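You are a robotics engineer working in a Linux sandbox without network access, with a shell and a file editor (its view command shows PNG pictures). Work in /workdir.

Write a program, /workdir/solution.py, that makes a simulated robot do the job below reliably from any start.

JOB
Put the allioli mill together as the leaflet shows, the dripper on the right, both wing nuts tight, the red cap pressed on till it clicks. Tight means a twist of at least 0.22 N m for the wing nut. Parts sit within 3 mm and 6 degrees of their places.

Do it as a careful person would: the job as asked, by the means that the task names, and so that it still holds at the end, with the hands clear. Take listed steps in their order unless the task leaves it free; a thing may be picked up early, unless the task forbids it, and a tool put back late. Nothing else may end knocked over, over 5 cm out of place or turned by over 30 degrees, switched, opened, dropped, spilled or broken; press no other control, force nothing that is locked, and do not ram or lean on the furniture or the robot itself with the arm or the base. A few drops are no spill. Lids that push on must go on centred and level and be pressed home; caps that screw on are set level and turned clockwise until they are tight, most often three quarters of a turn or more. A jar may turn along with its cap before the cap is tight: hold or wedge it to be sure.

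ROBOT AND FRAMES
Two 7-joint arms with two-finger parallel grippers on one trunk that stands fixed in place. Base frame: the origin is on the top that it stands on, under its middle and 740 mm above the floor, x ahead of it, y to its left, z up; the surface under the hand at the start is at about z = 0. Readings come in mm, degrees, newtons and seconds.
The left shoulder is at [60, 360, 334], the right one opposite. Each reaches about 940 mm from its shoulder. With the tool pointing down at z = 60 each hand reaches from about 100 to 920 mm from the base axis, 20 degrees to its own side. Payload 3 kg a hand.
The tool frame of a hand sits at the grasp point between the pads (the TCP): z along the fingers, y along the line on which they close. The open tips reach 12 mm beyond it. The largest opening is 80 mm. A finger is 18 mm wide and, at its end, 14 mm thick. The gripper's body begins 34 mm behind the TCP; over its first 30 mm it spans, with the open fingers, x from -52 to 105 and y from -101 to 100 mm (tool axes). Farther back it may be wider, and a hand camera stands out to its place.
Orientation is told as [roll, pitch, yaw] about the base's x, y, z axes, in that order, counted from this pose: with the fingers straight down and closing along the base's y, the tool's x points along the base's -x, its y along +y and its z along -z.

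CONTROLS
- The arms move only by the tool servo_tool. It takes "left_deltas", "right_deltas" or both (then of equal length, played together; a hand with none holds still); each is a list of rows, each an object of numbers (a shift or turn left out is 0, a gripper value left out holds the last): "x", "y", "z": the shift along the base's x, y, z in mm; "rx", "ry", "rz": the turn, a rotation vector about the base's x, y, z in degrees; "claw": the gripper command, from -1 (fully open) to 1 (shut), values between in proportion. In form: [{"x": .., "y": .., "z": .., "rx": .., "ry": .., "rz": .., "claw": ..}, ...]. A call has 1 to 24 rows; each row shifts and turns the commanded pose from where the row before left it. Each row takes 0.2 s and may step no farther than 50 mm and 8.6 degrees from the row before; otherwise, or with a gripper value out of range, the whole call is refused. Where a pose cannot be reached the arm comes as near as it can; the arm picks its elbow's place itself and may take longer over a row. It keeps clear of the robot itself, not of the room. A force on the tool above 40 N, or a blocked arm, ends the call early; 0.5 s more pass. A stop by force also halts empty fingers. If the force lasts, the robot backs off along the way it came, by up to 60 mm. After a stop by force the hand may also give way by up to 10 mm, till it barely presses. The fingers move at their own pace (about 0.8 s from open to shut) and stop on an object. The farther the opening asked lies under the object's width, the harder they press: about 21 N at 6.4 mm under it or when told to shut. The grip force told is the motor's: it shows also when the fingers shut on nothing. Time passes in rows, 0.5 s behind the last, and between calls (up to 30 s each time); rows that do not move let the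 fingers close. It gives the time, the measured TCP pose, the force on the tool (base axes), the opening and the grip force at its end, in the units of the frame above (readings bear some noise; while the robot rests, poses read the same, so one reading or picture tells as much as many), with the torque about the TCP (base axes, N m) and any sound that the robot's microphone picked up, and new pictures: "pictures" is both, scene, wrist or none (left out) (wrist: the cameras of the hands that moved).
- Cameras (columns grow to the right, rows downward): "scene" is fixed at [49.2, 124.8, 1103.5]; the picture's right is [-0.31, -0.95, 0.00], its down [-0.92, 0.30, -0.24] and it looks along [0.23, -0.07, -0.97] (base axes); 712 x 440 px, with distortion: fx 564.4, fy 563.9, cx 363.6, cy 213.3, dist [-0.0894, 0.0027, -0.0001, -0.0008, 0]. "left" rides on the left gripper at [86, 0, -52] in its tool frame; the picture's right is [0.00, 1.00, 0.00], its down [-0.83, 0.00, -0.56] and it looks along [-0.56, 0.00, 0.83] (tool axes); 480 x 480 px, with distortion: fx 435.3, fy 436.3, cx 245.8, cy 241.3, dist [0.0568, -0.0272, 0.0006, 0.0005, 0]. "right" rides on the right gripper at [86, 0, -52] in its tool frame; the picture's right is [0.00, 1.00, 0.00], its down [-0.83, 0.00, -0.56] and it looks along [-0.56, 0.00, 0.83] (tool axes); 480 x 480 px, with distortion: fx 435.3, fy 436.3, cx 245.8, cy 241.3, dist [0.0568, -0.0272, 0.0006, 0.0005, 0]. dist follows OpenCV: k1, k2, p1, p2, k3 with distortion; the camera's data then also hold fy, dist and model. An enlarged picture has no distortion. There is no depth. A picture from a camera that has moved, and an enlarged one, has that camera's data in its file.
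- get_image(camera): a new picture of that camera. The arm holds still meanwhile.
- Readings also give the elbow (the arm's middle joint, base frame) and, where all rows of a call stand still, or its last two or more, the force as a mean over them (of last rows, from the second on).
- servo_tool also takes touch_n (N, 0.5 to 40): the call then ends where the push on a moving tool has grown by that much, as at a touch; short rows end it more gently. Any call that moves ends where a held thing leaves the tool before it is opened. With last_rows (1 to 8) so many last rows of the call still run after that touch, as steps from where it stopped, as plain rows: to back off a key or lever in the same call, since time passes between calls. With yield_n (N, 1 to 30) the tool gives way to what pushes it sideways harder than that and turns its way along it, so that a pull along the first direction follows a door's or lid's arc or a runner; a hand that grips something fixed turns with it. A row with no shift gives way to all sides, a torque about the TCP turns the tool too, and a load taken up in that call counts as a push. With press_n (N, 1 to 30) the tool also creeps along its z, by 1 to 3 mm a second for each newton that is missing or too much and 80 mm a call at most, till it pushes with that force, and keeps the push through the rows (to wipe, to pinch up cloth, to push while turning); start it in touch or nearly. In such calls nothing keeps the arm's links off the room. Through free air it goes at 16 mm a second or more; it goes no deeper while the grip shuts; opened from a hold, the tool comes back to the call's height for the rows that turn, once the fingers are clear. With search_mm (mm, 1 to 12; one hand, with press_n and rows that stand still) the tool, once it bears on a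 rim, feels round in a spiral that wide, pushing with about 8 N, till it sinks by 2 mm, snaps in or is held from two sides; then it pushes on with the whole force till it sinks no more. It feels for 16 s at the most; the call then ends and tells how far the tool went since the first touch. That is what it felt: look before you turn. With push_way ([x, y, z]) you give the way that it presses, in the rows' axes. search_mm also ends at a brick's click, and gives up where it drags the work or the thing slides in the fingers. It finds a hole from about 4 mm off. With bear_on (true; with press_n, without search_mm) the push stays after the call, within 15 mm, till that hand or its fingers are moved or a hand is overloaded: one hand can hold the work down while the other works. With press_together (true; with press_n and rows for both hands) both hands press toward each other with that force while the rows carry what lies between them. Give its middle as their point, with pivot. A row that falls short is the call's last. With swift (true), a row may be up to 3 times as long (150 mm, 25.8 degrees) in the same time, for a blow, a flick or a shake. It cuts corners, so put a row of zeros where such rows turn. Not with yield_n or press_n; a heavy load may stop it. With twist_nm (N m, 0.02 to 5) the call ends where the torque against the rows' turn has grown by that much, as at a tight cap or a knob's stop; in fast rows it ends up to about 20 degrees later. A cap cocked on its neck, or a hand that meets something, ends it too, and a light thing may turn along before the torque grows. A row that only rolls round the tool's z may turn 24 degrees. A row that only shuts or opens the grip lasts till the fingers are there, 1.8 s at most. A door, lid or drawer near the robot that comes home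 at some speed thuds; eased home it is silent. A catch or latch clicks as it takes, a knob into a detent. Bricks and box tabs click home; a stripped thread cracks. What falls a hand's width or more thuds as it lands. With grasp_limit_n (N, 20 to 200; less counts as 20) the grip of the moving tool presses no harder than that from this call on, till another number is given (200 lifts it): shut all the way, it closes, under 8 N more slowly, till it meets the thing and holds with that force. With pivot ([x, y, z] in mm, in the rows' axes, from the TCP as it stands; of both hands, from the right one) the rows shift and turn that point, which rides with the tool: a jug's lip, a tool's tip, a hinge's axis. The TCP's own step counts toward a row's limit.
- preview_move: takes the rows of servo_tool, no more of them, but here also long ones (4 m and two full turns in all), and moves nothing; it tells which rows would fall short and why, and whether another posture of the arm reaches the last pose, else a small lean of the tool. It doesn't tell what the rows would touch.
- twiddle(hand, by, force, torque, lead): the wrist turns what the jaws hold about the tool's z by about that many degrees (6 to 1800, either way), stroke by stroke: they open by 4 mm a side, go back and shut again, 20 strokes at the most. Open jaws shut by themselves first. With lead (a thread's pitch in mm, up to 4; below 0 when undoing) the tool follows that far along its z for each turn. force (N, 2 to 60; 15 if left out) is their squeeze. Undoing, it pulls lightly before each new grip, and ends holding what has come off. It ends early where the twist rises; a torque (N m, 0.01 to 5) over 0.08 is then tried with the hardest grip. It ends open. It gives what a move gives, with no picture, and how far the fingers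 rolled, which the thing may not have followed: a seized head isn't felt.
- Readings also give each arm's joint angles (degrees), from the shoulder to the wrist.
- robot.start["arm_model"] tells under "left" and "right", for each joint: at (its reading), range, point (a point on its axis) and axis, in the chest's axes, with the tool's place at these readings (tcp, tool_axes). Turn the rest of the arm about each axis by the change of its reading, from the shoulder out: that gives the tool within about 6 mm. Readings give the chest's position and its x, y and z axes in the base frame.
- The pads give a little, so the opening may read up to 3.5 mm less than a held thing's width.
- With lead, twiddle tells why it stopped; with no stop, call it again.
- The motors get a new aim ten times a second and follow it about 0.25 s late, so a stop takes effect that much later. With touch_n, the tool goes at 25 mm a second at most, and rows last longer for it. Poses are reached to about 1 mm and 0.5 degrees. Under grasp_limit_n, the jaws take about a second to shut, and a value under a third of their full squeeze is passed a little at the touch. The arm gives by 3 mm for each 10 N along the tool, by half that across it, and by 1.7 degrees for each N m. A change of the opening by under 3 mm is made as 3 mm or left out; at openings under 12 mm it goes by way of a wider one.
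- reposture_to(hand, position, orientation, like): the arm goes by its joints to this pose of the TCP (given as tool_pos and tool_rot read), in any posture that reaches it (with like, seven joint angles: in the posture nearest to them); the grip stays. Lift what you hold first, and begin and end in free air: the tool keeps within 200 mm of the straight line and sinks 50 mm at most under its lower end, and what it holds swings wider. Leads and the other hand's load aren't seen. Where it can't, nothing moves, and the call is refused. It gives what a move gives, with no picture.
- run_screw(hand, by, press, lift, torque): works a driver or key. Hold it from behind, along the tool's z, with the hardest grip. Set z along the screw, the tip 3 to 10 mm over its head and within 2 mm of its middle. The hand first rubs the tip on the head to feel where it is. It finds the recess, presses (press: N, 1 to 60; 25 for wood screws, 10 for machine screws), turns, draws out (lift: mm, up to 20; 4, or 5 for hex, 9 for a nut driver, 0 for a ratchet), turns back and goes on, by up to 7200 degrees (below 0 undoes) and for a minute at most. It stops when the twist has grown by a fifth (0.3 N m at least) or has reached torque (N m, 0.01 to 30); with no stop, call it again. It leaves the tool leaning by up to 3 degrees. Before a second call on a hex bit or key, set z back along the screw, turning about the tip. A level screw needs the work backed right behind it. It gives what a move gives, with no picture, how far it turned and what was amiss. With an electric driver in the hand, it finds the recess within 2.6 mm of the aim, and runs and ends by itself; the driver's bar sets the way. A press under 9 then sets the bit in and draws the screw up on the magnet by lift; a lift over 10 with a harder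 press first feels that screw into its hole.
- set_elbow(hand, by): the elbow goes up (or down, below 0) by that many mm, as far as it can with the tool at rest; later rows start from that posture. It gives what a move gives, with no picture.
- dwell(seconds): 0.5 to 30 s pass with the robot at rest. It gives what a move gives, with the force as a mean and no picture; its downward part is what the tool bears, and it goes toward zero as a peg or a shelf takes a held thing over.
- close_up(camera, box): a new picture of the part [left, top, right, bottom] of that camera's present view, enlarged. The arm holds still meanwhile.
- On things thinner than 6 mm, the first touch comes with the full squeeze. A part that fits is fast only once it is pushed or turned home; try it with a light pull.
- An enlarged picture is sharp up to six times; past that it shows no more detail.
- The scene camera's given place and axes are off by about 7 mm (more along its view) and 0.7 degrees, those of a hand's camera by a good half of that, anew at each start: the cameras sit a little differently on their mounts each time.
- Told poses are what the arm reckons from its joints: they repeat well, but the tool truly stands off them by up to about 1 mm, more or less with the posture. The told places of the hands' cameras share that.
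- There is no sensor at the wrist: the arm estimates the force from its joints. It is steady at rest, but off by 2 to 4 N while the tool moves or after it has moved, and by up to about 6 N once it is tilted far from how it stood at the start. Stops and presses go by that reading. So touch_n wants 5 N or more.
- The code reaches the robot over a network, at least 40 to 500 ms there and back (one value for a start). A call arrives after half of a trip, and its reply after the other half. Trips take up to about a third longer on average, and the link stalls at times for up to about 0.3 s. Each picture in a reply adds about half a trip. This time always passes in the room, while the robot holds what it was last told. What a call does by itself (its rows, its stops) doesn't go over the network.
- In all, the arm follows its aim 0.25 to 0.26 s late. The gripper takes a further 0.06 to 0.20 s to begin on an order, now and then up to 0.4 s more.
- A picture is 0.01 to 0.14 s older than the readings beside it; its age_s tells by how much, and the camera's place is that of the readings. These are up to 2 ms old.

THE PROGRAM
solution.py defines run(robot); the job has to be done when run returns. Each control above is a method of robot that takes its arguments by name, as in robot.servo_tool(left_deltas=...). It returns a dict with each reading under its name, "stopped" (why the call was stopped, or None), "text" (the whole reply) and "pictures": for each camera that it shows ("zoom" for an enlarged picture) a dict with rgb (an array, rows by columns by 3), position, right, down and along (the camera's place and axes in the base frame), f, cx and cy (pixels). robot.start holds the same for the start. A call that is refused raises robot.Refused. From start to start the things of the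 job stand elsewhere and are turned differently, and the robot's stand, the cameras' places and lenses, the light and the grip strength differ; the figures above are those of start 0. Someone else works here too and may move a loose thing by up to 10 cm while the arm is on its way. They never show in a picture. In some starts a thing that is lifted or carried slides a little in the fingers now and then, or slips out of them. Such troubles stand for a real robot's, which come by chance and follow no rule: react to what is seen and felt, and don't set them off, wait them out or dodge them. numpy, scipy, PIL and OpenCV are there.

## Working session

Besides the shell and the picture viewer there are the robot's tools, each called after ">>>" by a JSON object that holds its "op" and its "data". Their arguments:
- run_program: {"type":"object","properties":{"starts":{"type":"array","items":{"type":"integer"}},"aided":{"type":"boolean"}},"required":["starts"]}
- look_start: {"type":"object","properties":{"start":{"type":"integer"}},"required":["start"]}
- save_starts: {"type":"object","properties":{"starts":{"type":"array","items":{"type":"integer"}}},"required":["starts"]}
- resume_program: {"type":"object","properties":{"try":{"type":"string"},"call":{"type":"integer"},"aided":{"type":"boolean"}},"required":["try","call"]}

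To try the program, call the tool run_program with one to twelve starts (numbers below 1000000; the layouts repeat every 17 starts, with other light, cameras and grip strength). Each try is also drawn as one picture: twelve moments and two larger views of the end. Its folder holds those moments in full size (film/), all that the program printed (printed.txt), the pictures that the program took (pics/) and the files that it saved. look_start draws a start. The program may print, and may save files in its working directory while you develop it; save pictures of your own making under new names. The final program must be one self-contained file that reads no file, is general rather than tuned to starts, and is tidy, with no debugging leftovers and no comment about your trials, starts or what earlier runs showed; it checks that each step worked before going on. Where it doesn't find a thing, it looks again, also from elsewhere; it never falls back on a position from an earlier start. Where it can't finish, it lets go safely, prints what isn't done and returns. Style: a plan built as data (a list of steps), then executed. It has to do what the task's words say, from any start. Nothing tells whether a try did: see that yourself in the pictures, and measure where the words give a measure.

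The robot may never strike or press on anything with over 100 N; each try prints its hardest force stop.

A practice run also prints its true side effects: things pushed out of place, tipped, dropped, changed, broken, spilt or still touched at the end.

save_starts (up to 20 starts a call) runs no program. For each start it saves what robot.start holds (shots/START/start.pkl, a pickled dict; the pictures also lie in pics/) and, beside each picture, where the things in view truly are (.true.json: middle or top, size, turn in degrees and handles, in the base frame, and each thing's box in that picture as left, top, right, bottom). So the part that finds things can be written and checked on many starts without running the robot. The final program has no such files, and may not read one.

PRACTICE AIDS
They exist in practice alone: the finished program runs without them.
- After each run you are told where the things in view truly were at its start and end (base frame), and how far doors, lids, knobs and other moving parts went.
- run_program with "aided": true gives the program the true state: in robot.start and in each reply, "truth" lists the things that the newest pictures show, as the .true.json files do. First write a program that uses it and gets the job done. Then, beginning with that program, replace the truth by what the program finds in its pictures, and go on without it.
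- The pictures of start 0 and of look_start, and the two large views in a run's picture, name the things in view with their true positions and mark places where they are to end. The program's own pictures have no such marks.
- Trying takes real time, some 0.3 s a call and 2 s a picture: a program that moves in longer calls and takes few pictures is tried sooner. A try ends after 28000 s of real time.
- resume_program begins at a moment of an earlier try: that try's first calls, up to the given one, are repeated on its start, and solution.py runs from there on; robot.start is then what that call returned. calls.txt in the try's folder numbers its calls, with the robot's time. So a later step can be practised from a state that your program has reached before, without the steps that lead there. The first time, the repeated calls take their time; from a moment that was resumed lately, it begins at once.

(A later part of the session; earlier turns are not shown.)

```bash
cd /workdir && cat src/10_geometry.py src/20_solids.py src/30_parts.py
```

```text
import heapq
import re
from collections import namedtuple
from itertools import chain, islice, product

import cv2
import numpy as np
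from scipy.spatial.transform import Rotation

UP = np.array([0.0, 0.0, 1.0])
TOOL_DOWN = np.diag([-1.0, 1.0, -1.0])


# ---------------------------------------------------------------- geometry

def turn(vector_deg):
    """Rotation matrix of a rotation vector in degrees."""
    return cv2.Rodrigues(np.radians(np.asarray(vector_deg, float)))[0]


def turn_vector(matrix):
    return Rotation.from_matrix(matrix).as_rotvec(degrees=True)


def wrap(angle, period=360.0):
    return (angle + period / 2) % period - period / 2


def unit(vectors):
    return vectors / np.maximum(np.linalg.norm(vectors, axis=-1, keepdims=True), 1e-9)


def heading(vector):
    return float(np.degrees(np.arctan2(vector[1], vector[0])))


def direction(angle):
    return np.array([np.cos(np.radians(angle)), np.sin(np.radians(angle)), 0.0])


def tool_axes(yaw, lean=0.0):
    """Tool pointing down, turned by yaw, its body leant ahead about the closing line."""
    return turn([0, 0, yaw]) @ turn([0, lean, 0]) @ TOOL_DOWN


class Pose:
    """A rigid place: a point p and axes R."""

    def __init__(self, p=(0, 0, 0), R=None):
        self.p = np.array(p, float)
        self.R = np.eye(3) if R is None else np.array(R, float)

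    @staticmethod
    def upright(x, y, z, yaw=0.0):
        return Pose([x, y, z], turn([0, 0, yaw]))

    def __matmul__(self, other):
        return Pose(self.p + self.R @ other.p, self.R @ other.R)

    def __call__(self, points):
        return np.asarray(points, float) @ self.R.T + self.p

    def local(self, points):
        return (np.asarray(points, float) - self.p) @ self.R

    def inverse(self):
        return Pose(-self.R.T @ self.p, self.R.T)

    def shifted(self, shift):
        return Pose(self.p + shift, self.R)

    def raised(self, height):
        return self.shifted(height * UP)

    def nudged(self, change):
        """Shifted and turned in its own axes by (x, y, z, rx, ry, rz)."""
        return self @ Pose(change[:3], turn(change[3:]))

    def spun(self, angle):
        """Turned about its own z."""
        return self.nudged([0, 0, 0, 0, 0, angle])

    def towards(self, other, share):
        swing = turn(share * turn_vector(other.R @ self.R.T))
        return Pose(self.p + share * (other.p - self.p), swing @ self.R)

    def gap(self, other):
        """Distance in mm and angle in degrees to another pose."""
        return np.linalg.norm(other.p - self.p), np.linalg.norm(turn_vector(other.R @ self.R.T))

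    @property
    def yaw(self):
        return heading(self.R[:, 0])

    @property
    def tilt(self):
        return float(np.degrees(np.arccos(np.clip(self.R[2, 2], -1, 1))))


# ------------------------------------------------------------------ solids

SKIN = 0.25


class Outline:
    """A flat polygon, drawn finely, that tells which points lie well inside it."""
    SCALE = 10

    def __init__(self, corners):
        corners = np.asarray(corners, float)
        self.origin = corners.min(0) - 1
        size = ((corners.max(0) + 1 - self.origin) * self.SCALE).astype(int)
        mask = np.zeros((size[1] + 1, size[0] + 1), np.uint8)
        cv2.fillPoly(mask, [np.round((corners - self.origin) * self.SCALE).astype(np.int32)], 1)
        self.mask = cv2.erode(mask, np.ones((7, 7), np.uint8)).astype(bool)

    def holds(self, u, v):
        col = np.clip((u - self.origin[0]) * self.SCALE, 0, self.mask.shape[1] - 1).astype(int)
        row = np.clip((v - self.origin[1]) * self.SCALE, 0, self.mask.shape[0] - 1).astype(int)
        return self.mask[row, col]


def along_line(start, end, count):
    share = (np.arange(count)[:, None] + 0.5) / count
    return start + share * (end - start), np.tile(unit(end - start), (count, 1))


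def along_circle(centre, radius, count):
    angle = np.arange(count) * 2 * np.pi / count
    out = np.stack([np.cos(angle), np.sin(angle), 0 * angle], 1)
    return centre + radius * out, np.cross(UP, out)


class Lathe:
    """A solid turned about an upright axis. Its profile lists (radius, height, marks):
    'c' marks a circle that shows as an edge, 'o' one that shows only where it is the outline,
    and 's' a side, up to the next point, whose outline shows."""

    def __init__(self, profile, at=(0, 0), pitch=2.0):
        self.profile = np.array([point[:2] for point in profile], float)
        self.marks = [point[2] for point in profile]
        self.centre = np.array([at[0], at[1], 0.0])
        self.pitch = pitch
        self.outline = Outline([(r if r > 0 else -1, z) for r, z in self.profile])

    def holds(self, points):
        radius = np.hypot(points[..., 0] - self.centre[0], points[..., 1] - self.centre[1])
        return self.outline.holds(radius, points[..., 2])

    def edges(self, eye):
        eye = eye - self.centre
        sides = np.roll(self.profile, -1, 0) - self.profile
        for index, ((r, z), (dr, dz), marks) in enumerate(zip(self.profile, sides, self.marks)):
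            if 'c' in marks or 'o' in marks:
                points, tangents = along_circle(z * UP, r, 4 * max(5, round(1.5 * r / self.pitch)))
                outward = points[:, :2] @ eye[:2] / r - r
                facing = [outward * side[1] > (eye[2] - z) * side[0] for side in (sides[index - 1], sides[index])]
                shown = (facing[0] != facing[1]) | ('c' in marks)
                yield self.centre + points[shown], tangents[shown]
            if 's' in marks:
                cosine = (r + (eye[2] - z) * dr / dz) / max(np.hypot(*eye[:2]), 1e-6)
                for side in (-1, 1) if abs(cosine) < 0.98 else ():
                    out = direction(heading(eye) + side * np.degrees(np.arccos(cosine)))
                    start = self.centre + r * out + z * UP
                    yield along_line(start, start + dr * out + dz * UP, max(2, round(abs(dz) / self.pitch)))


class Slab:
    """A polygon in two axes, drawn out from low to high along the third, with round holes (u, v, radius)."""

    def __init__(self, corners, low, high, axes=(0, 1, 2), holes=(), pitch=2.0):
        self.corners, self.low, self.high = np.array(corners, float), low, high
        self.axes, self.holes, self.pitch = axes, holes, pitch
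        self.outline = Outline(corners)

    def holds(self, points):
        u, v, w = (points[..., axis] for axis in self.axes)
        inside = self.outline.holds(u, v) & (w > self.low + SKIN) & (w < self.high - SKIN)
        for hole_u, hole_v, radius in self.holes:
            inside &= np.hypot(u - hole_u, v - hole_v) > radius + SKIN
        return inside

    def point(self, corner, w):
        point = np.zeros(3)
        point[list(self.axes)] = corner[0], corner[1], w
        return point

    def edges(self, eye):
        for first, second in zip(self.corners, np.roll(self.corners, -1, 0)):
            for ends in (((first, self.low), (second, self.low)), ((first, self.high), (second, self.high)),
                         ((first, self.low), (first, self.high))):
                start, end = self.point(*ends[0]), self.point(*ends[1])
                yield along_line(start, end, max(2, round(np.linalg.norm(end - start) / self.pitch)))
        for u, v, radius in self.holes:
            yield along_circle(self.point((u, v), self.high), radius, 4 * max(6, round(radius)))


def block(xs, ys, zs, **options):
    return Slab([(xs[0], ys[0]), (xs[1], ys[0]), (xs[1], ys[1]), (xs[0], ys[1])], *zs, **options)


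class Tipped:
    """A shape at another pose."""

    def __init__(self, shape, pose):
        self.shape, self.pose = shape, pose

    def holds(self, points):
        return self.shape.holds(self.pose.local(points))

    def edges(self, eye):
        points, tangents = self.shape.edges(self.pose.local(eye))
        yield self.pose(points), tangents @ self.pose.R.T


class Shape:
    """Solids fixed together, with their foot at z = 0."""

    def __init__(self, *solids):
        self.solids = solids
        self.points = self.edges(np.array([0.0, 1e4, 0.0]))[0]
        self.low, self.high = self.points.min(0) - 1, self.points.max(0) + 1

    def edges(self, eye):
        pieces = [piece for solid in self.solids for piece in solid.edges(eye)]
        return np.vstack([piece[0] for piece in pieces]), np.vstack([piece[1] for piece in pieces])

    def holds(self, points):
        return np.any([solid.holds(points) for solid in self.solids], axis=0)

    def hides(self, points, eye):
        """Which of the points this shape hides from the eye (all in its own axes)."""
        rays = unit(eye - points)
        rays = np.where(np.abs(rays) < 1e-6, 1e-6, rays)
        walls = np.stack([(self.low - points) / rays, (self.high - points) / rays])
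        enter = np.maximum(walls.min(0).max(1), 0.0)
        leave = np.minimum(walls.max(0).min(1), np.linalg.norm(eye - points, axis=1))
        crossing = np.flatnonzero(leave > enter)
        hidden = np.zeros(len(points), bool)
        if len(crossing):
            count = int(np.clip((leave - enter)[crossing].max() / 0.8, 8, 120))
            steps = enter[crossing, None] + (leave - enter)[crossing, None] * np.linspace(0, 1, count) ** 1.5
            hidden[crossing] = self.holds(points[crossing, None] + steps[..., None] * rays[crossing, None]).any(1)
        return hidden


# ------------------------------------------------------- the mill's parts

def dots(xs, ys, z):
    return np.array([(x, y, z) for x in xs for y in ys], float)


def hoop(radii, z, at=(0, 0)):
    return np.vstack([along_circle(np.array([at[0], at[1], z]), r, max(6, round(r)))[0] for r in radii])


def border(half_x, half_y, z):
    xs, ys = np.linspace(-half_x, half_x, 15), np.linspace(-half_y, half_y, 7)
    return np.vstack([dots(xs, (-half_y, half_y), z), dots((-half_x, half_x), ys, z)])


LEANS = (0, -35, -20, -10, 15, 30, 42, 55)
LOW_LEANS = (-20, 42)  # as far as a hand can lean either way with its fingers on the table

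Drum = namedtuple('Drum', 'x y radius bottom top')
Crate = namedtuple('Crate', 'middle half slope', defaults=(0.0,))
Pinch = namedtuple('Pinch', 'height floor width margin yaws at rim slant rake leans give',
                   defaults=(None, 0.0, 0.0, 0.0, 0.0, (0,), 4.5))
Pinch.__doc__ = """A way to hold a thing. height: of the grasp point; floor: the lowest that a fingertip may come;
margin: room for each open finger; yaws: of the hand against the thing (None: any); at: along the thing's x;
rim, slant: the radius and the outward slope of a wall that is pinched;
rake: how far a finger may shove it to the hand's middle;
leans: of the hand, at which the thing can be fitted or turned up (at others it can only be moved);
give: how much less than the width the opening may read."""
Falls = namedtuple('Falls', 'waist width attitudes')
Falls.__doc__ = """Where and how wide a fallen part is pinched, and the (tilt, turn about itself) in which it may lie."""
Lying = namedtuple('Lying', 'part pose tilt spin')
Kind = namedtuple('Kind', 'name shape tints bulk period pinches rest sunk guesses count falls lying mark',
                  defaults=((), 0.0, -1.0, (0,), 1, None, None, None))
Kind.__doc__ = """What a sort of thing looks like and how it is held.
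tints: (colour, points, weight) seen from above, its main colour first; a weight below zero means 'not this colour'.
bulk: rough solids to keep clear of.  period: the turn after which it looks the same (0: round).
pinches: the ways to hold it, the best first.
rest: the height of its foot before use.  sunk: hidden up to there.  guesses: turns that are easily mistaken.
mark: the detail that tells its ends apart."""

BASE_TOP, POST_TOP, BRIDGE_TOP, STUD_TOP = 16.0, 106.0, 120.0, 132.0
POST_X, DRIPPER_X = 85.0, 36.0

BASE = Kind(
    'base',
    Shape(block((-110, 110), (-65, 65), (0, 16), pitch=6),
          Lathe([(37.5, 16, ''), (42, 16, ''), (42, 25, 'c'), (37.5, 25, 'c')], pitch=3),
          *[Lathe([(0, 16, ''), (12.5, 16, ''), (8, 22, 's'), (8, POST_TOP, 'c'), (3, POST_TOP, 's'),
                   (3, STUD_TOP - 2, ''), (2, STUD_TOP, 'c'), (0, STUD_TOP, '')], at=(x, 0), pitch=2.5)
            for x in (-POST_X, POST_X)],
          *[Lathe([(0, 16, ''), (4.2, 16, ''), (4.2, 19.3, 'c'), (0, 19.3, '')], at=(x, y))
            for x in (-97, 97) for y in (-52, 52)]),
    [('brown', dots(np.linspace(-104, 104, 17), (-59, -46, 46, 59), 16), 1), ('yellow', hoop([39], 25), 1),
     ('brown', border(118, 73, 16), -0.7)],
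    [Crate((0, 0, 8), (110, 65, 8)), Drum(0, 0, 42, 0, 25)]
    + [Drum(x, 0, r, 0, top) for x in (-POST_X, POST_X) for r, top in ((8.5, POST_TOP), (3, STUD_TOP))],
    180, sunk=1)

LEAFLET = Kind(
    'leaflet',
    Shape(Slab([(-96.4, 5.4), (55.4, 264), (56.4, 264), (-95.4, 5.4)], -210, 210, axes=(1, 2, 0), pitch=8)),
    [('pale', dots(np.linspace(-203, 203, 30), [-92], 13), 1),
     ('pale', dots(np.linspace(-203, 203, 30), [-76], 40), 0.4),
     ('blue', dots(np.linspace(-203, 203, 30), [-108], 5), 1),
     ('blue', dots((-222, 222), (-92, -80, -68), 13), 0.5)],
    [Crate((0, -14, 131), (212, 153, 9), 60.0), Crate((0, 60, 110), (212, 38, 110))],
    360)

BEATER_SOCKET, DRIPPER_SOCKET = 40.0, -45.0
HOLDER = Kind(
    'holder',
    Shape(block((-75, 75), (-35, 35), (0, 11.5), pitch=4),
          Lathe([(18, 11, ''), (25, 11, 's'), (25, 98, 'c'), (18, 98, '')], at=(BEATER_SOCKET, 0)),
          Lathe([(7, 11, ''), (14, 11, 's'), (14, 38, ''), (7, 38, '')], at=(DRIPPER_SOCKET, 0))),
    [],
    [Crate((0, 0, 6), (75, 35, 6)), Drum(BEATER_SOCKET, 0, 25, 0, 98), Drum(DRIPPER_SOCKET, 0, 14, 0, 38)],
    360)

MORTAR = Kind(
    'mortar',
    Shape(Lathe([(0, 0, ''), (35.4, 0, 'cs'), (35.4, 8.5, 's'), (46, 30, 'os'), (51, 49, 'os'), (51.7, 57, 'os'),
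                 (51.1, 62, 'c'), (45.9, 62, 'c'), (44, 48, ''), (38, 30, ''), (26, 13.8, 'c'), (0, 13.8, '')])),
    [('yellow', hoop([40, 48], 62), 1), ('yellow', hoop([58], 62), -0.7)],
    [Drum(0, 0, 36, 0, 12), Drum(0, 0, 46, 12, 30), Drum(0, 0, 52, 30, 62)],
    0, [Pinch(height=53, floor=38, width=6.5, margin=10, rim=47.5, slant=9, leans=LEANS)])

RING = Kind(
    'splash ring',
    Shape(Lathe([(40.4, 0, 'c'), (44, 0, ''), (44.5, 7, ''), (51.1, 7, 'os'), (51.1, 9.7, 'c'), (45.6, 9.7, 's'),
                 (45.6, 26, 'c'), (41.5, 26, 'c')])),
    [('pale', hoop([43.6], 26), 1), ('blue', hoop([8, 18], 0), 0.7), ('pale', hoop([59], 10), -0.5)],
    [Drum(0, 0, 51, 0, 10), Drum(0, 0, 46, 0, 26)],
    0, [Pinch(height=19, floor=11.5, width=4.2, margin=10, rim=43.6, leans=LEANS)])

BRIDGE = Kind(
    'bridge',
    Shape(block((-100, 100), (-26, 26), (0, 14), pitch=3,
                holes=[(0, 0, 17.9), (DRIPPER_X, 0, 7.3), (-POST_X, 0, 3.8), (POST_X, 0, 3.8)])),
    [('wood', np.vstack([dots(np.linspace(-95, 95, 20), (-22, 22), 14), dots((-70, -36, 60), [0], 14)]), 1),
     ('wood', hoop([6], 14), -0.4), ('wood', border(106, 32, 14), -0.7)],
    [Crate((0, 0, 7), (100, 26, 7))],
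    360, [Pinch(height=7, floor=3, width=52, margin=9, yaws=(0,), at=at, leans=(0, -20, 15))
          for at in (-12, -28, 20, -44, 44, -60, -76, 76)],
    rest=14, guesses=(0, 180), mark=Shape(Lathe([(0, 13, ''), (7.3, 14, 'c'), (0, 14, '')], (DRIPPER_X, 0), 1)))

WING = [(7.3, 2.6), (18.7, 11.3), (18.7, 21.8), (12, 21.8), (7.3, 12.1)]
NUT = Kind(
    'wing nut',
    Shape(Lathe([(3.25, 0, ''), (8.5, 0, 'cs'), (8.5, 12, 'c'), (3.25, 12, 'c')], pitch=1),
          *[Slab([(side * x, z) for x, z in WING], -1.6, 1.6, axes=(0, 2, 1), pitch=1.5) for side in (-1, 1)]),
    [('yellow', hoop([6], 12), 1), ('blue', dots((-15, -12, 12, 15), [0], 17), -0.6),
     ('blue', np.vstack([hoop([27], 8), dots((-10, 0, 10), (-16, 16), 8)]), 1)],
    [Drum(0, 0, 8.5, 0, 12), Crate((0, 0, 13), (19, 2, 9))],
    180, [Pinch(height=7, floor=2, width=17, margin=7, yaws=(0, -15, 15, 180, 165, 195), rake=24),
          Pinch(height=7, floor=2, width=17, margin=8, yaws=(-30, 30, 150, 210), rake=23),
          Pinch(height=14, floor=2, width=37.4, margin=7, yaws=(90, -90)),
          Pinch(height=10, floor=2, width=37.4, margin=5, rake=15, leans=(), give=30)],
    guesses=(0, 60, -60), count=2,
    falls=Falls((0, 0, 14), 37.4, [(90, 72), (90, 90), (90, 108), (125, 90), (180, 90)]))

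BEATER = Kind(
    'beater',
    Shape(Lathe([(0, 0, ''), (4, 0, ''), (4, 71, ''), (17.5, 71, ''), (17.5, 83, ''), (21.5, 83, 'cs'), (21.5, 88, 'c'),
                 (8.95, 88, 'cs'), (8.95, 143, 'c'), (2.8, 143, ''), (2.8, 153, 's'), (2.8, 162, ''), (2, 164, 'c'),
                 (0, 164, '')], pitch=1.5),
          block((-4, 4), (-4, 4), (143, 152), pitch=1)),
    [('wood', dots((-4, 4), (-4, 4), 115), 0.6), ('pale', hoop([14, 19], 88), 1), ('pale', hoop([26], 84), -0.7)],
    [Drum(0, 0, 15.5, 0, 71), Drum(0, 0, 21.5, 71, 88), Drum(0, 0, 9, 88, 143), Drum(0, 0, 5.7, 143, 152),
     Drum(0, 0, 3, 152, 164)],
    180, [Pinch(height=138, floor=120, width=18, margin=10, leans=LEANS)], rest=15, sunk=82, guesses=(0, 30, -30),
    falls=Falls((0, 0, 125), 18, [(80, 0), (103, 0)]))

DRIPPER = Kind(
    'dripper',
    Shape(Lathe([(0, 0, ''), (1.9, 0, 'cs'), (6.7, 11, 's'), (6.7, 22, ''), (10.4, 22, 'cs'), (10.4, 25, 's'),
                 (20, 40, 's'), (20, 62, 'c'), (16.9, 62, 'c'), (16.9, 41, ''), (5, 28, ''), (0, 28, '')],
                pitch=1.5)),
    [('yellow', hoop([13, 18.5], 62), 1), ('yellow', hoop([26], 62), -0.8)],
    [Drum(0, 0, 7, 0, 22), Drum(0, 0, 20, 22, 62)],
    0, [Pinch(height=57, floor=43, width=40, margin=8, leans=LEANS)], rest=16, sunk=24,
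    falls=Falls((0, 0, 51), 40, [(66, 0), (90, 0), (180, 0)]))

LID = Kind(
    'dripper lid',
    Shape(Lathe([(0, 0, ''), (14.9, 0, 'cs'), (16.3, 2, 's'), (16.3, 7, ''), (20, 7, 'cs'), (20, 10, 'c'),
                 (6.5, 10, 'cs'), (6.5, 21.5, 'c'), (5, 23, 'c'), (0, 23, '')], pitch=1.2)),
    [('green', hoop([9, 16], 10), 1), ('green', hoop([26], 10), -0.7)],
    [Drum(0, 0, 20, 0, 10), Drum(0, 0, 6.5, 0, 23)],
    0, [Pinch(height=17, floor=11.5, width=13, margin=8, rake=24)],
    falls=Falls((0, 0, 8.5), 40, [(140, 0), (180, 0)]))

KNOB_X = -49.0
CRANK = Kind(
    'crank',
    Shape(block((-10.9, 10.9), (-10.9, 10.9), (0, 10.2), pitch=1.5),
          block((-4.4, 4.4), (-4.4, 4.4), (10.1, 10.2), pitch=0.7),
          block((-57, -11), (-7, 7), (0, 5), pitch=2),
          Lathe([(0, 5, ''), (6, 5, 's'), (9.5, 12, 's'), (9.5, 36.5, 'c'), (7, 40, 'c'), (0, 40, '')],
                at=(KNOB_X, 0), pitch=1.5)),
    [('green', np.vstack([dots((-8, 8), (-8, 0, 8), 8), dots((-30, -22, -15), (-3, 3), 8)]), 1),
     ('wood', hoop([5], 37, (KNOB_X, 0)), 0.8), ('green', dots((-25, -5, 17), (-17, 17), 8), -0.5)],
    [Crate((0, 0, 5), (11, 11, 5)), Crate((-30, 0, 3), (27, 7, 3)), Drum(KNOB_X, 0, 9.5, 0, 40)],
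    360, [Pinch(height=6, floor=2, width=22, margin=8, yaws=(180,)),
          Pinch(height=28, floor=14, width=19, margin=8, at=KNOB_X, leans=())],
    falls=Falls((KNOB_X, 0, 28), 19, [(90, 90), (90, -90), (153, 0)]))

CAP = Kind(
    'red cap',
    Shape(Lathe([(3.5, 0, 'c'), (9, 0, 'cs'), (9, 14, 'cs'), (6, 17, 'c'), (0, 17, ''), (0, 10, ''), (3.5, 10, '')],
                pitch=1)),
    [('red', hoop([2, 6], 15), 1), ('red', hoop([18], 10), -0.4), ('blue', hoop([20], 8), 0.4)],
    [Drum(0, 0, 9, 0, 17)],
    0, [Pinch(height=9, floor=2, width=18, margin=7, rake=24)],
    falls=Falls((0, 0, 10), 18, [(90, 0), (180, 0)]))

STOCK = (LEAFLET, MORTAR, RING, BRIDGE, BEATER, DRIPPER, LID, CRANK, NUT, CAP)
BRIDGE_REST = Kind('bridge rest', None, [],
                   [Crate((x, 0, 7), (6, 30, 7)) for x in (-60, 60)] + [Crate((0, 0, 4), (54, 8, 4))], 180)
MAST = Kind('camera mast', None, [], [Drum(25, 0, 65, 0, 80), Drum(0, 0, 35, 0, 1000)], 0)
ARM_FOOT = Kind('arm foot', None, [], [Drum(-30, 0, 112, 0, 60), Drum(0, 0, 85, 0, 400)], 0)

# One finger, in the tool's axes, with its pad at y = 0; a little oversize, to mask it in pictures.
FINGER = Shape(Slab([(-1.2, 12.8), (15, 12.8), (15, -9), (28, -27), (28, -40), (9, -40), (9, -14), (-1.2, -11.5)],
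                    -11, 11, axes=(1, 2, 0)))


def tipped_bulk(solid, pose):
    """A crate round a solid at that pose."""
    corners = (np.vstack([hoop([solid.radius], z, solid[:2]) for z in (solid.bottom, solid.top)])
               if isinstance(solid, Drum) else np.array(list(product((-1, 1), repeat=3))) * solid.half + solid.middle)
    low, high = pose(corners).min(0), pose(corners).max(0)
    return Crate((low + high) / 2, (high - low) / 2)


def lying(part, tilt, spin):
    """The kind of thing that a part is while it lies tipped over. It then leans towards x, its waist above the
    origin, and the hand turns it up by leaning from one side to the other."""
    pose = Pose(R=turn([0, tilt, 0]) @ turn([0, 0, spin]))
    pose.p = -pose(part.falls.waist) * (1, 1, 0) - Shape(Tipped(part.shape, pose)).points[:, 2].min() * UP
    shape, waist = Shape(Tipped(part.shape, pose)), pose(part.falls.waist)[2]
    xs, ys, zs = (np.arange(low - 9, high + 9, 1.5) for low, high in zip(shape.low, shape.high))
    grid = np.stack(np.meshgrid(xs, ys, zs, indexing='ij'), -1)
    beside = 1.5 * cv2.distanceTransform((~shape.holds(grid).any(2)).astype(np.uint8), cv2.DIST_L2, 3)
    inner, outer = (grid[band, 0] * (1, 1, 0) + waist * UP for band in (beside == 0, (beside > 4) & (beside < 7)))
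    inner, outer = (points[::len(points) // 60 + 1] for points in (inner, outer))
    colour, length = part.tints[0][0], np.ptp(shape.points[:, 0])
    pinch = Pinch(height=waist, floor=1.5, width=part.falls.width, margin=8, give=20)
    pinches = [pinch._replace(yaws=(180,), leans=(-20, -35)), pinch._replace(yaws=(0,), leans=(42, 55))]
    if length < 35:
        pinches.append(pinch._replace(width=max(length, pinch.width) + 3, rake=11, leans=(), give=40))
    if length > 100:
        (at, _, height), width = (shape.low + shape.high) / 2, np.ptp(shape.points[:, 1])
        pinches.append(pinch._replace(at=at, height=height, width=width, yaws=(0, 180), leans=()))
    return Kind(part.name, shape, [(colour, inner, 0.5), ('blue', inner, -1), (colour, outer, -0.7)],
                [tipped_bulk(solid, pose) for solid in part.bulk], 360, pinches if tilt > 60 else part.pinches,
                guesses=range(-135, 181, 45), lying=Lying(part, pose, tilt, spin))


def propped(part):
    """The kind of thing that a large part is while it leans on something. It can then only be moved."""
    pinches = [pinch._replace(floor=pinch.floor + 3 if pinch.rim else -np.inf, leans=()) for pinch in part.pinches]
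    return part._replace(pinches=pinches, lying=Lying(part, Pose(), 0, 0))


def part_of(kind):
    return kind.lying.part if kind.lying else kind
```

```bash
cd /workdir && cat src/40_vision.py src/50_arm.py
```

```text
# ------------------------------------------------------------------ vision

TABLE_TINT = np.array([0.80, 1.0, 1.19], np.float32)
# colour: (hue from, hue to, least saturation, most saturation, least brightness, most brightness)
COLOURS = {
    'blue': (185, 235, 0.17, 1.0, 0.3, 3.0),
    'pale': (-60, 300, 0.0, 0.16, 0.8, 4.0),
    'yellow': (36, 75, 0.2, 1.0, 0.15, 4.0),
    'wood': (20, 42, 0.2, 0.62, 0.85, 4.0),
    'brown': (0, 38, 0.15, 0.75, 0.1, 0.95),
    'green': (90, 172, 0.18, 1.0, 0.1, 3.0),
    'red': (-25, 13, 0.2, 1.0, 0.3, 4.0),
}
FOUND, SURE = 0.55, 0.67  # shares of a shape's edges that have to show

Match = namedtuple('Match', 'pose support seen')


class View:
    """One picture, with the place of its camera and of the fingers that stand in its way."""

    def __init__(self, picture, mount, fingers, table=None):
        axes = np.array([picture['right'], picture['down'], picture['along']], float).T
        self.told = Pose(picture['position'], Rotation.from_matrix(axes).as_matrix())
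        self.camera = self.told.nudged(mount)
        self.fingers = list(fingers)
        self.focal = np.array([picture['f'], picture.get('fy', picture['f'])], float)
        self.centre = np.array([picture['cx'], picture['cy']], float)
        self.distortion = np.array(picture.get('dist', np.zeros(5)), float)
        self.rgb = np.asarray(picture['rgb'], np.float32)
        self.size = np.array(self.rgb.shape[1::-1])
        smooth = cv2.GaussianBlur(np.sqrt(self.rgb * 255), (0, 0), 0.8)
        self.image = 1.5 * smooth - 0.5 * smooth.mean(2, keepdims=True)  # colour counts for more than shade
        dx, dy = (cv2.Sobel(self.image, cv2.CV_32F, *order, scale=1 / 8) for order in ((1, 0), (0, 1)))
        energy = (dx * dx + dy * dy).sum(2)
        self.grain = max(2.5, 2.5 * float(np.sqrt(np.median(energy))))
        lines = np.dstack([(dx * dx - dy * dy).sum(2), 2 * (dx * dy).sum(2)])
        self.lines = lines / (energy + (2 * self.grain) ** 2)[..., None]
        self.table = self.table_colour() if table is None else table
        self.masks = {}

    def table_colour(self):
        """The table serves as the grey card."""
        colours = cv2.GaussianBlur(self.rgb, (0, 0), 0.8)[::3, ::3].reshape(-1, 3)
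        red, green, blue = colours.T
        table = colours[(blue > 1.2 * red) & (blue > 1.03 * green)]
        return np.median(table, 0) if len(table) > 500 else TABLE_TINT * np.median(green)

    def pixels(self, seen):
        """Pixels of points given in the camera's axes."""
        flat = np.clip(seen[..., :2] / np.maximum(seen[..., 2:], 1.0), -1.2, 1.2)
        x, y = flat[..., 0], flat[..., 1]
        square = x * x + y * y
        k1, k2, p1, p2, k3 = self.distortion
        gain = 1 + square * (k1 + square * (k2 + square * k3))
        bent = np.stack([x * gain + 2 * p1 * x * y + p2 * (square + 2 * x * x),
                         y * gain + p1 * (square + 2 * y * y) + 2 * p2 * x * y], -1)
        return bent * self.focal + self.centre

    def project(self, points):
        return self.pixels(self.camera.local(points))

    def field(self, height):
        """Where the picture's corners lie on a level plane."""
        corners = (np.array(list(product(*zip((0, 0), self.size)))) - self.centre) / self.focal
        rays = np.column_stack([corners, np.ones(4)]) @ self.camera.R.T
        return (self.camera.p + rays * (height - self.camera.p[2]) / np.minimum(rays[:, 2:], -0.5))[:, :2]

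    def inside(self, pixels, margin=3):
        return ((pixels > margin) & (pixels < self.size - 1 - margin)).all(-1)

    def covered(self, points, blockers=()):
        """Which of the points are out of the picture or behind a finger or a blocker."""
        covered = ~self.inside(self.project(points)) | (self.camera.local(points)[:, 2] < 15)
        for shape, pose in self.fingers + list(blockers):
            rest = np.flatnonzero(~covered)
            covered[rest] = shape.hides(pose.local(points[rest]), pose.local(self.camera.p))
        return covered

    def mask(self, colour):
        """Where the picture has that colour; 'clear': where it is free of fingers."""
        if not self.masks:
            balanced = cv2.GaussianBlur(self.rgb, (0, 0), 0.8) * (TABLE_TINT / self.table)
            hue, saturation, value = cv2.split(cv2.cvtColor(balanced, cv2.COLOR_RGB2HSV))
            hue = np.where(hue > 300, hue - 360, hue)
            for name, (h0, h1, s0, s1, v0, v1) in COLOURS.items():
                self.masks[name] = ((hue >= h0) & (hue <= h1) & (saturation >= s0) & (saturation <= s1)
                                    & (value >= v0) & (value <= v1)).astype(np.float32)
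            self.masks['clear'] = np.ones(hue.shape, np.float32)
            for shape, pose in self.fingers:
                corners = self.project(pose(shape.points))
                cv2.fillConvexPoly(self.masks['clear'], cv2.convexHull(corners.astype(np.int32)), 0)
        return self.masks[colour]

    def edge_offsets(self, pixels, normals, reach):
        """For each pixel, the distance along its normal to the likeliest edge, and that edge's weight."""
        steps = np.arange(-reach - 1, reach + 1.01, 0.5)
        sideways = normals[:, ::-1] * (-1, 1)
        spots = pixels[:, None] + steps[:, None] * normals[:, None]
        profile = sum(sample(self.image, spots + side * sideways[:, None]) for side in (-1, 0, 1)) / 3
        slope = np.linalg.norm(profile[:, 2:] - profile[:, :-2], axis=2)
        steps = steps[2:-2]
        before, here, after = slope[:, :-2], slope[:, 1:-1], slope[:, 2:]
        merit = ((here >= before) & (here > after)) * np.sqrt(here) * np.exp(-1.2 * (steps / reach) ** 2)
        best = np.arange(len(pixels)), merit.argmax(1)
        bend = np.minimum(before[best] - 2 * here[best] + after[best], -1e-6)
        weight = np.clip((here[best] - 0.6 * self.grain) / (3 * self.grain), 0, 1) * (merit[best] > 0)
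        return steps[best[1]] + np.clip(0.25 * (before[best] - after[best]) / bend, -0.5, 0.5), weight

    def line_agreement(self, pixels, normals, blur):
        """For each column of pixels: how well its points lie on edges that run their way."""
        doubled = np.stack([normals[:, 0] ** 2 - normals[:, 1] ** 2, 2 * normals.prod(1)], 1).astype(np.float32)
        lines = sample(cv2.GaussianBlur(self.lines, (0, 0), blur), pixels, 0)
        return (1 + blur) * np.einsum('ptk,pk->t', lines, doubled) / len(pixels)


def sample(image, pixels, outside=None):
    """The image's values at a table of pixels."""
    mode = dict(borderMode=cv2.BORDER_REPLICATE) if outside is None else dict(borderValue=outside)
    return cv2.remap(image, pixels.astype(np.float32), None, cv2.INTER_LINEAR, **mode)


class Sight:
    """A shape in a view; placing gives its pose in the camera's axes for a change of the unknowns."""

    def __init__(self, view, shape, placing, blockers=(), sunk=-1.0):
        self.view, self.shape, self.placing, self.blockers, self.sunk = view, shape, placing, blockers, sunk

    def trace(self, change):
        """The edge points that show, their pixels and their normals in the picture."""
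        pose = self.placing(change)
        eye = pose.inverse().p
        points, tangents = self.shape.edges(eye)
        shown = points[:, 2] > self.sunk
        shown[shown] = ~self.view.covered((self.view.camera @ pose)(points[shown]), self.blockers)
        shown[shown] = ~self.shape.hides(points[shown], eye)
        points, tangents = points[shown], tangents[shown]
        pixels = self.view.pixels(pose(points))
        along = unit(self.view.pixels(pose(points + 0.1 * tangents)) - pixels)
        return points, pixels, along[:, ::-1] * (1, -1)

    def motion(self, change, spread, points, pixels):
        """How far each point moves in the picture when an unknown changes by its spread."""
        return np.stack([(self.view.pixels(self.placing(change + 0.01 * step)(points)) - pixels) / 0.01
                         for step in np.diag(spread)[spread > 0]], 2)

    def support(self, change):
        """The share of its edge points that lie on an edge of the picture, and their number."""
        _, pixels, normals = self.trace(change)
        if len(pixels) < 8:
            return 0.0, len(pixels)
        offsets, weights = self.view.edge_offsets(pixels, normals, 3)
        return float(np.mean((np.abs(offsets) < 1.3) * np.minimum(1, 3 * weights))), len(pixels)


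def rough_change(sights, spread):
    """The change that lays the most points on edges of their direction, found by ever finer random tries."""
    traces, none = [], np.zeros(len(spread))
    for sight in sights:
        points, pixels, normals = (part[::len(part) // 160 + 1] for part in sight.trace(none))
        if len(points) >= 8:
            traces.append((sight.view, pixels, normals, sight.motion(none, spread, points, pixels)))
    chance = np.random.default_rng(0)
    best = np.zeros((1, np.count_nonzero(spread)))
    for width in (1.0, 0.5, 0.25, 0.12, 0.06):
        count = 300 * best.shape[1]
        tries = np.vstack([best, chance.choice(best, count) + width * chance.normal(size=(count, best.shape[1]))])
        merit = np.zeros(len(tries))
        for view, pixels, normals, motion in traces:
            travel = np.linalg.norm(np.einsum('pku,pk->pu', motion, normals), axis=1).mean()
            moved = pixels[:, None] + (motion @ tries.T).transpose(0, 2, 1)
            merit += view.line_agreement(moved, normals, max(0.8, 0.18 * width * travel)) * min(1, len(pixels) / 60)
        best = tries[np.argsort(-merit / (1 + 0.02 * (tries ** 2).sum(1)))[:30]]
    none[spread > 0] = best[0] * spread[spread > 0]
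    return none


def align(sights, spread):
    """The change of the unknowns that lays the shapes on the pictures' edges.
    spread: how far each unknown is expected to be off."""
    spread = np.array(spread, float)
    free = spread > 0
    change = rough_change(sights, spread)
    for reach in (6, 4, 3, 2.5, 2.5):
        slopes, offsets, weights = [], [], []
        for sight in sights:
            points, pixels, normals = sight.trace(change)
            if len(points) >= 8:
                found = sight.view.edge_offsets(pixels, normals, reach)
                slopes.append(np.einsum('pku,pk->pu', sight.motion(change, spread, points, pixels), normals))
                offsets.append(found[0])
                weights.append(found[1] * min(1.0, 60 / len(points)))
        if not slopes:
            break
        slopes, offsets, weights = np.vstack(slopes), np.concatenate(offsets), np.concatenate(weights)
        noise, step = max(0.6, reach / 4), np.zeros(free.sum())
        for _ in range(6):
            trust = weights / noise ** 2 / (1 + ((offsets - slopes @ step) / (1.3 * noise)) ** 2) ** 2
            step = np.linalg.solve(slopes.T @ (slopes * trust[:, None]) + np.eye(len(step)),
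                                   slopes.T @ (trust * offsets) - change[free] / spread[free])
        change[free] += step * spread[free]
    return change


def fit(views, shape, pose, spread, blockers=(), sunk=-1.0, about=None):
    """The pose near the given one at which the shape matches the views; spread is in the axes of about."""
    about = about or pose
    within = about.inverse() @ pose
    sights = [Sight(view, shape, lambda change, back=view.camera.inverse(): back @ about.nudged(change) @ within,
                    blockers, sunk) for view in views]
    change = align(sights, spread)
    supports, counts = np.array([sight.support(change) for sight in sights]).T
    support = float(supports @ counts / max(counts.sum(), 40))
    return Match(about.nudged(change) @ within, support, int(counts.sum()))


def tint_share(views, colour, weight, points, pool=lambda table: table):
    """For a table of points: how far the views agree that they have (or, by the weight's sign, lack) the colour."""
    agreed, seen = 0.03, 0.05
    for view in views:
        pixels = view.project(points)
        clear, shown = sample(view.mask('clear'), pixels, 0), sample(view.mask(colour), pixels, 0)
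        agreed, seen = agreed + pool(clear * (shown if weight > 0 else 1 - shown)), seen + pool(clear)
    return agreed / seen


def blend(shares, kind):
    """From 0 to 1: how well all of a kind's colours are met."""
    weights = [abs(tint[2]) for tint in kind.tints]
    return np.exp(sum(weight * np.log(share + 0.01) for weight, share in zip(weights, shares)) / sum(weights))


def likely_places(views, kind, height):
    """Yields upright poses at that height at which the colours suit that kind of thing, the best first."""
    extent = max(np.abs(points[:, :2]).max() for _, points, _ in kind.tints) * 1.42
    cell = 2.0 if extent < 100 else 3.0 if extent < 200 else 5.0
    half = int(extent / cell) + 2
    field = np.vstack([view.field(height) for view in views])
    margin = half * cell + np.linalg.norm(kind.tints[0][1].mean(0)[:2])
    axes = (np.arange(low - margin, high + margin, cell) for low, high in zip(field.min(0), field.max(0)))
    grid = np.stack(np.meshgrid(*axes, indexing='ij'), -1)
    layers = [tint_share(views, colour, weight, np.dstack([grid, np.full(grid.shape[:2], points[0, 2] + height)]))
              for colour, points, weight in kind.tints]
    yaws = np.arange(0, kind.period, min(20.0, 200 * cell / extent)) if kind.period else [0.0]
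    rows, columns = np.array(grid.shape[:2]) - 2 * half
    best, best_yaw = np.zeros((2, rows, columns), np.float32)
    for yaw in yaws:
        shares = []
        for layer, (_, points, _) in zip(layers, kind.tints):
            cells = np.round(points @ turn([0, 0, yaw]).T / cell).astype(int)[:, :2] + half
            shares.append(sum(layer[i:i + rows, j:j + columns] for i, j in cells) / len(cells))
        merit = blend(shares, kind)
        best_yaw[merit > best] = yaw
        best = np.maximum(best, merit)
    while best.max() > 0.63:
        i, j = np.unravel_index(best.argmax(), best.shape)
        yield Pose.upright(*grid[i + half, j + half], height, best_yaw[i, j])
        cv2.circle(best, (int(j), int(i)), int(max(24, extent / 3) / cell), 0, -1)


def fit_turned(views, kind, pose, spread, *others, **options):
    """Fits from the given turn and from those that may be mistaken for it."""
    match = fit(views, kind.shape, pose, spread, *others, **options)
    for angle in (angle for angle in kind.guesses if 0 < abs(angle) < 90):
        turned = fit(views, kind.shape, pose.spun(angle), (*spread[:5], abs(angle) / 4), *others, **options)
        match = turned if turned.support > match.support + 0.03 else match
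    if kind.mark and fit(views, kind.mark, match.pose.spun(180), (0.5, 0.5, 0, 0, 0, 0), *others).support > FOUND:
        return fit(views, kind.shape, match.pose.spun(180), spread, *others, **options)
    return match


def resting_spread(kind, spread):
    """How far a thing may be off that rests at a known height, give or take that many mm."""
    swing = min(15.0, 60 * spread / np.abs(kind.shape.points[:, :2]).max()) if kind.period else 0
    return (spread, spread, 1, 5, 3, swing) if kind.lying else (spread, spread, 0, 0, 0, swing)


def with_colours(match, views, kind):
    """The match, its support lowered where the colours don't suit."""
    shares = [tint_share(views, colour, weight, match.pose(points)[None], np.mean)
              for colour, points, weight in kind.tints]
    return match._replace(support=match.support * np.clip((blend(shares, kind) - 0.45) / 0.3, 0, 1))


def best_of(matches):
    return max(matches, key=lambda match: match.support)


def seek(views, kind, height=0.0, count=1, is_free=lambda pose: True):
    """The best matches of that kind of thing, resting at that height."""
    matches = []
    for pose in islice(filter(is_free, likely_places(views, kind, height)), count + 3):
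        fits = (fit(views, kind.shape, pose.spun(angle), resting_spread(kind, 4), sunk=kind.sunk)
                for angle in kind.guesses)
        match = best_of(with_colours(match, views, kind) for match in fits)
        if match.support > FOUND and all(match.pose.gap(other.pose)[0] > 15 for other in matches):
            matches.append(match)
    return sorted(matches, key=lambda match: -match.support)[:count]


def seek_propped(view, part):
    """Yields matches of a large part that may lean on something."""
    for pose in islice(likely_places([view], part, BASE_TOP), 2):
        for size in (1.0, 1.0, 0.6, 0.3):
            match = fit_turned([view], part, pose, size * np.array([5, 5, 8, 12, 8, 4 if part.period else 0]))
            pose = match.pose
        yield with_colours(match, [view], part._replace(tints=part.tints[:1]))


def finger_places(tool, opening):
    return [(FINGER, tool @ Pose([0, side * opening / 2, 0], turn([0, 0, 90 - 90 * side]))) for side in (-1, 1)]


# -------------------------------------------------------------------- arms

class Trouble(Exception):
    """Something did not come off as it should."""


def rows_through(poses):
    """The servo rows that lead from the first pose through the others."""
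    return [dict(zip(('x', 'y', 'z', 'rx', 'ry', 'rz'), map(float, (*(b.p - a.p), *turn_vector(b.R @ a.R.T)))))
            for a, b in zip(poses, poses[1:])]


def claw_row(width):
    return {'claw': float(np.clip(1 - width / 40, -1, 1))}


def hand_yaw(tool):
    return heading(tool.R[:, 1]) - 90


class Hand:
    """One arm with its gripper and its camera."""
    ROWS = 24
    EASY_POSTURE = [0, -20, 0, 125, 0, 105, 0]

    def __init__(self, robot, name):
        self.robot, self.name = robot, name
        self.side = 1 if name == 'left' else -1
        chest = Pose(robot.start['chest position'], np.transpose(robot.start['chest axes']))
        self.shoulder = chest(robot.start['arm_model'][name]['point'][0])
        self.mount = np.zeros(6)
        self.home = self.berth = self.mill = self.load = self.grasp = self.grip = None
        self.clicked = False
        self.note(robot.start)
        self.aim = self.pose

    def note(self, reply):
        axes = Rotation.from_euler('xyz', reply[self.name + '_tool_rot'], degrees=True).as_matrix()
        self.pose = Pose(reply[self.name + '_tool_pos'], axes @ TOOL_DOWN)
        self.opening = reply[self.name + '_opening']
        self.elbow = np.array(reply[self.name + '_elbow'])
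        self.clicked |= bool(re.search('heard:.*(snap|click)', reply['text']))
        self.reply = reply

    def has_grip(self):
        """Whether the opening fits the thing that the fingers are meant to hold."""
        pinch = self.grasp.pinch
        return max(2.0, pinch.width - pinch.give) < self.opening < pinch.width + 4

    def wrist_turn(self, tool):
        """The hand's yaw against the arm's plane, counted from the middle of the wrist's range."""
        return wrap(hand_yaw(tool) - heading(tool.p - self.shoulder) + 45 * self.side)

    def glide(self, start, goal, step, swing):
        """Poses on the way to the goal, turning the way round that the wrist allows."""
        spin = (self.wrist_turn(goal) - self.wrist_turn(start)
                + wrap(heading(goal.p - self.shoulder) - heading(start.p - self.shoulder)))
        if start.gap(goal)[1] < 20:
            spin = wrap(spin)
        rest = turn_vector((turn(spin * UP) @ start.R).T @ goal.R)
        count = int(max(start.gap(goal)[0] / step, np.linalg.norm([spin, *rest]) / swing)) + 1
        return [Pose(start.p + share * (goal.p - start.p), turn(share * spin * UP) @ start.R @ turn(share * rest))
                for share in np.arange(1, count + 1) / count]

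    def way(self, goals, step, swing):
        poses = [self.aim]
        for goal in goals:
            poses += self.glide(poses[-1], goal, step, swing)
        return poses

    def can_reach(self, *goals):
        rows = rows_through(self.way(goals, 300, 60))
        return 'fall short' not in self.robot.preview_move(**{self.name + '_deltas': rows})['text']

    def play(self, rows, goal, **options):
        """Plays rows that end at the goal; tells why they were stopped, if they were.
        The aim is where the motors are reckoned to be sent: the hand stands a little off it, by chance."""
        for first in range(0, len(rows), self.ROWS):
            self.note(self.robot.servo_tool(**{self.name + '_deltas': rows[first:first + self.ROWS]}, **options))
            if self.reply['stopped']:
                break
        miss, angle = self.pose.gap(goal)
        self.aim = goal.towards(self.pose, 1.0 if self.reply['stopped'] or miss > 2 or angle > 2 else 0.3)
        return self.reply['stopped']

    def move(self, *goals, step=45.0):
        """Goes through the goals in free air."""
        stopped = self.play(rows_through(self.way(goals, step, 8.0)), goals[-1])
        if stopped:
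            raise Trouble('the %s hand was stopped: %s' % (self.name, stopped))
        if self.pose.gap(goals[-1])[0] > 12:
            raise Trouble('the %s hand did not get there' % self.name)

    def feel(self, goal, step, force=8.0):
        """Goes slowly to the goal; tells whether it touched something first."""
        return bool(self.play(rows_through(self.way([goal], step, 3.0)), goal, touch_n=force))

    def settle(self, goal):
        """Works off what is left of the way to a near goal."""
        for _ in range(3):
            miss, angle = self.pose.gap(goal)
            if miss < 0.6 and angle < 0.5:
                break
            self.move(goal, step=10.0)

    def press(self, force, seconds, **options):
        """Pushes straight down with that force."""
        return self.play([{'z': 0.0}] * round(seconds / 0.2), self.aim, press_n=force, push_way=[0, 0, -1], **options)

    def open_to(self, width):
        self.play([claw_row(width)], self.aim)

    def roll(self, width, goal, step, **options):
        """Sets the opening, then turns to the goal; tells why it was stopped, if it was."""
        return self.play([claw_row(width)] + rows_through(self.way([goal], 5.0, step)), goal, **options)

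    def twist(self):
        """The torque that works against a clockwise turn."""
        return self.reply[self.name + '_moment'][2]

    def view(self, picture, table=None):
        return View(picture, self.mount, finger_places(self.pose, self.opening), table)

    def look(self):
        return self.view(self.robot.get_image(camera=self.name)['pictures'][self.name])

    def look_closely(self, view, points):
        """An enlarged picture of the part of the view in which the points lie."""
        pixels = np.clip(view.project(points), 0, view.size - 1)
        half = np.clip(np.ptp(pixels, axis=0).max() / 2 + 14, 60, view.size.min() / 2 - 1)
        middle = np.clip((pixels.min(0) + pixels.max(0)) / 2, half, view.size - half)
        box = [int(edge) for edge in (*(middle - half), *(middle + half))]
        return self.view(self.robot.close_up(camera=self.name, box=box)['pictures']['zoom'], view.table)

    def elbow_swing(self):
        """How far the elbow stands beside the plane through shoulder and hand."""
        return abs(np.cross(unit((self.pose.p - self.shoulder) * (1, 1, 0)), self.elbow - self.shoulder)[2])

    def raise_elbow(self):
        self.note(self.robot.set_elbow(hand=self.name, by=400))

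    def straighten(self):
        """High in free air: undoes the twist that the upper arm has gathered."""
        if abs(self.reply[self.name + '_joint angles'][2]) > 35:
            self.note(self.robot.reposture_to(hand=self.name, position=self.reply[self.name + '_tool_pos'],
                                              orientation=self.reply[self.name + '_tool_rot'], like=self.EASY_POSTURE))
            self.aim = self.pose
```

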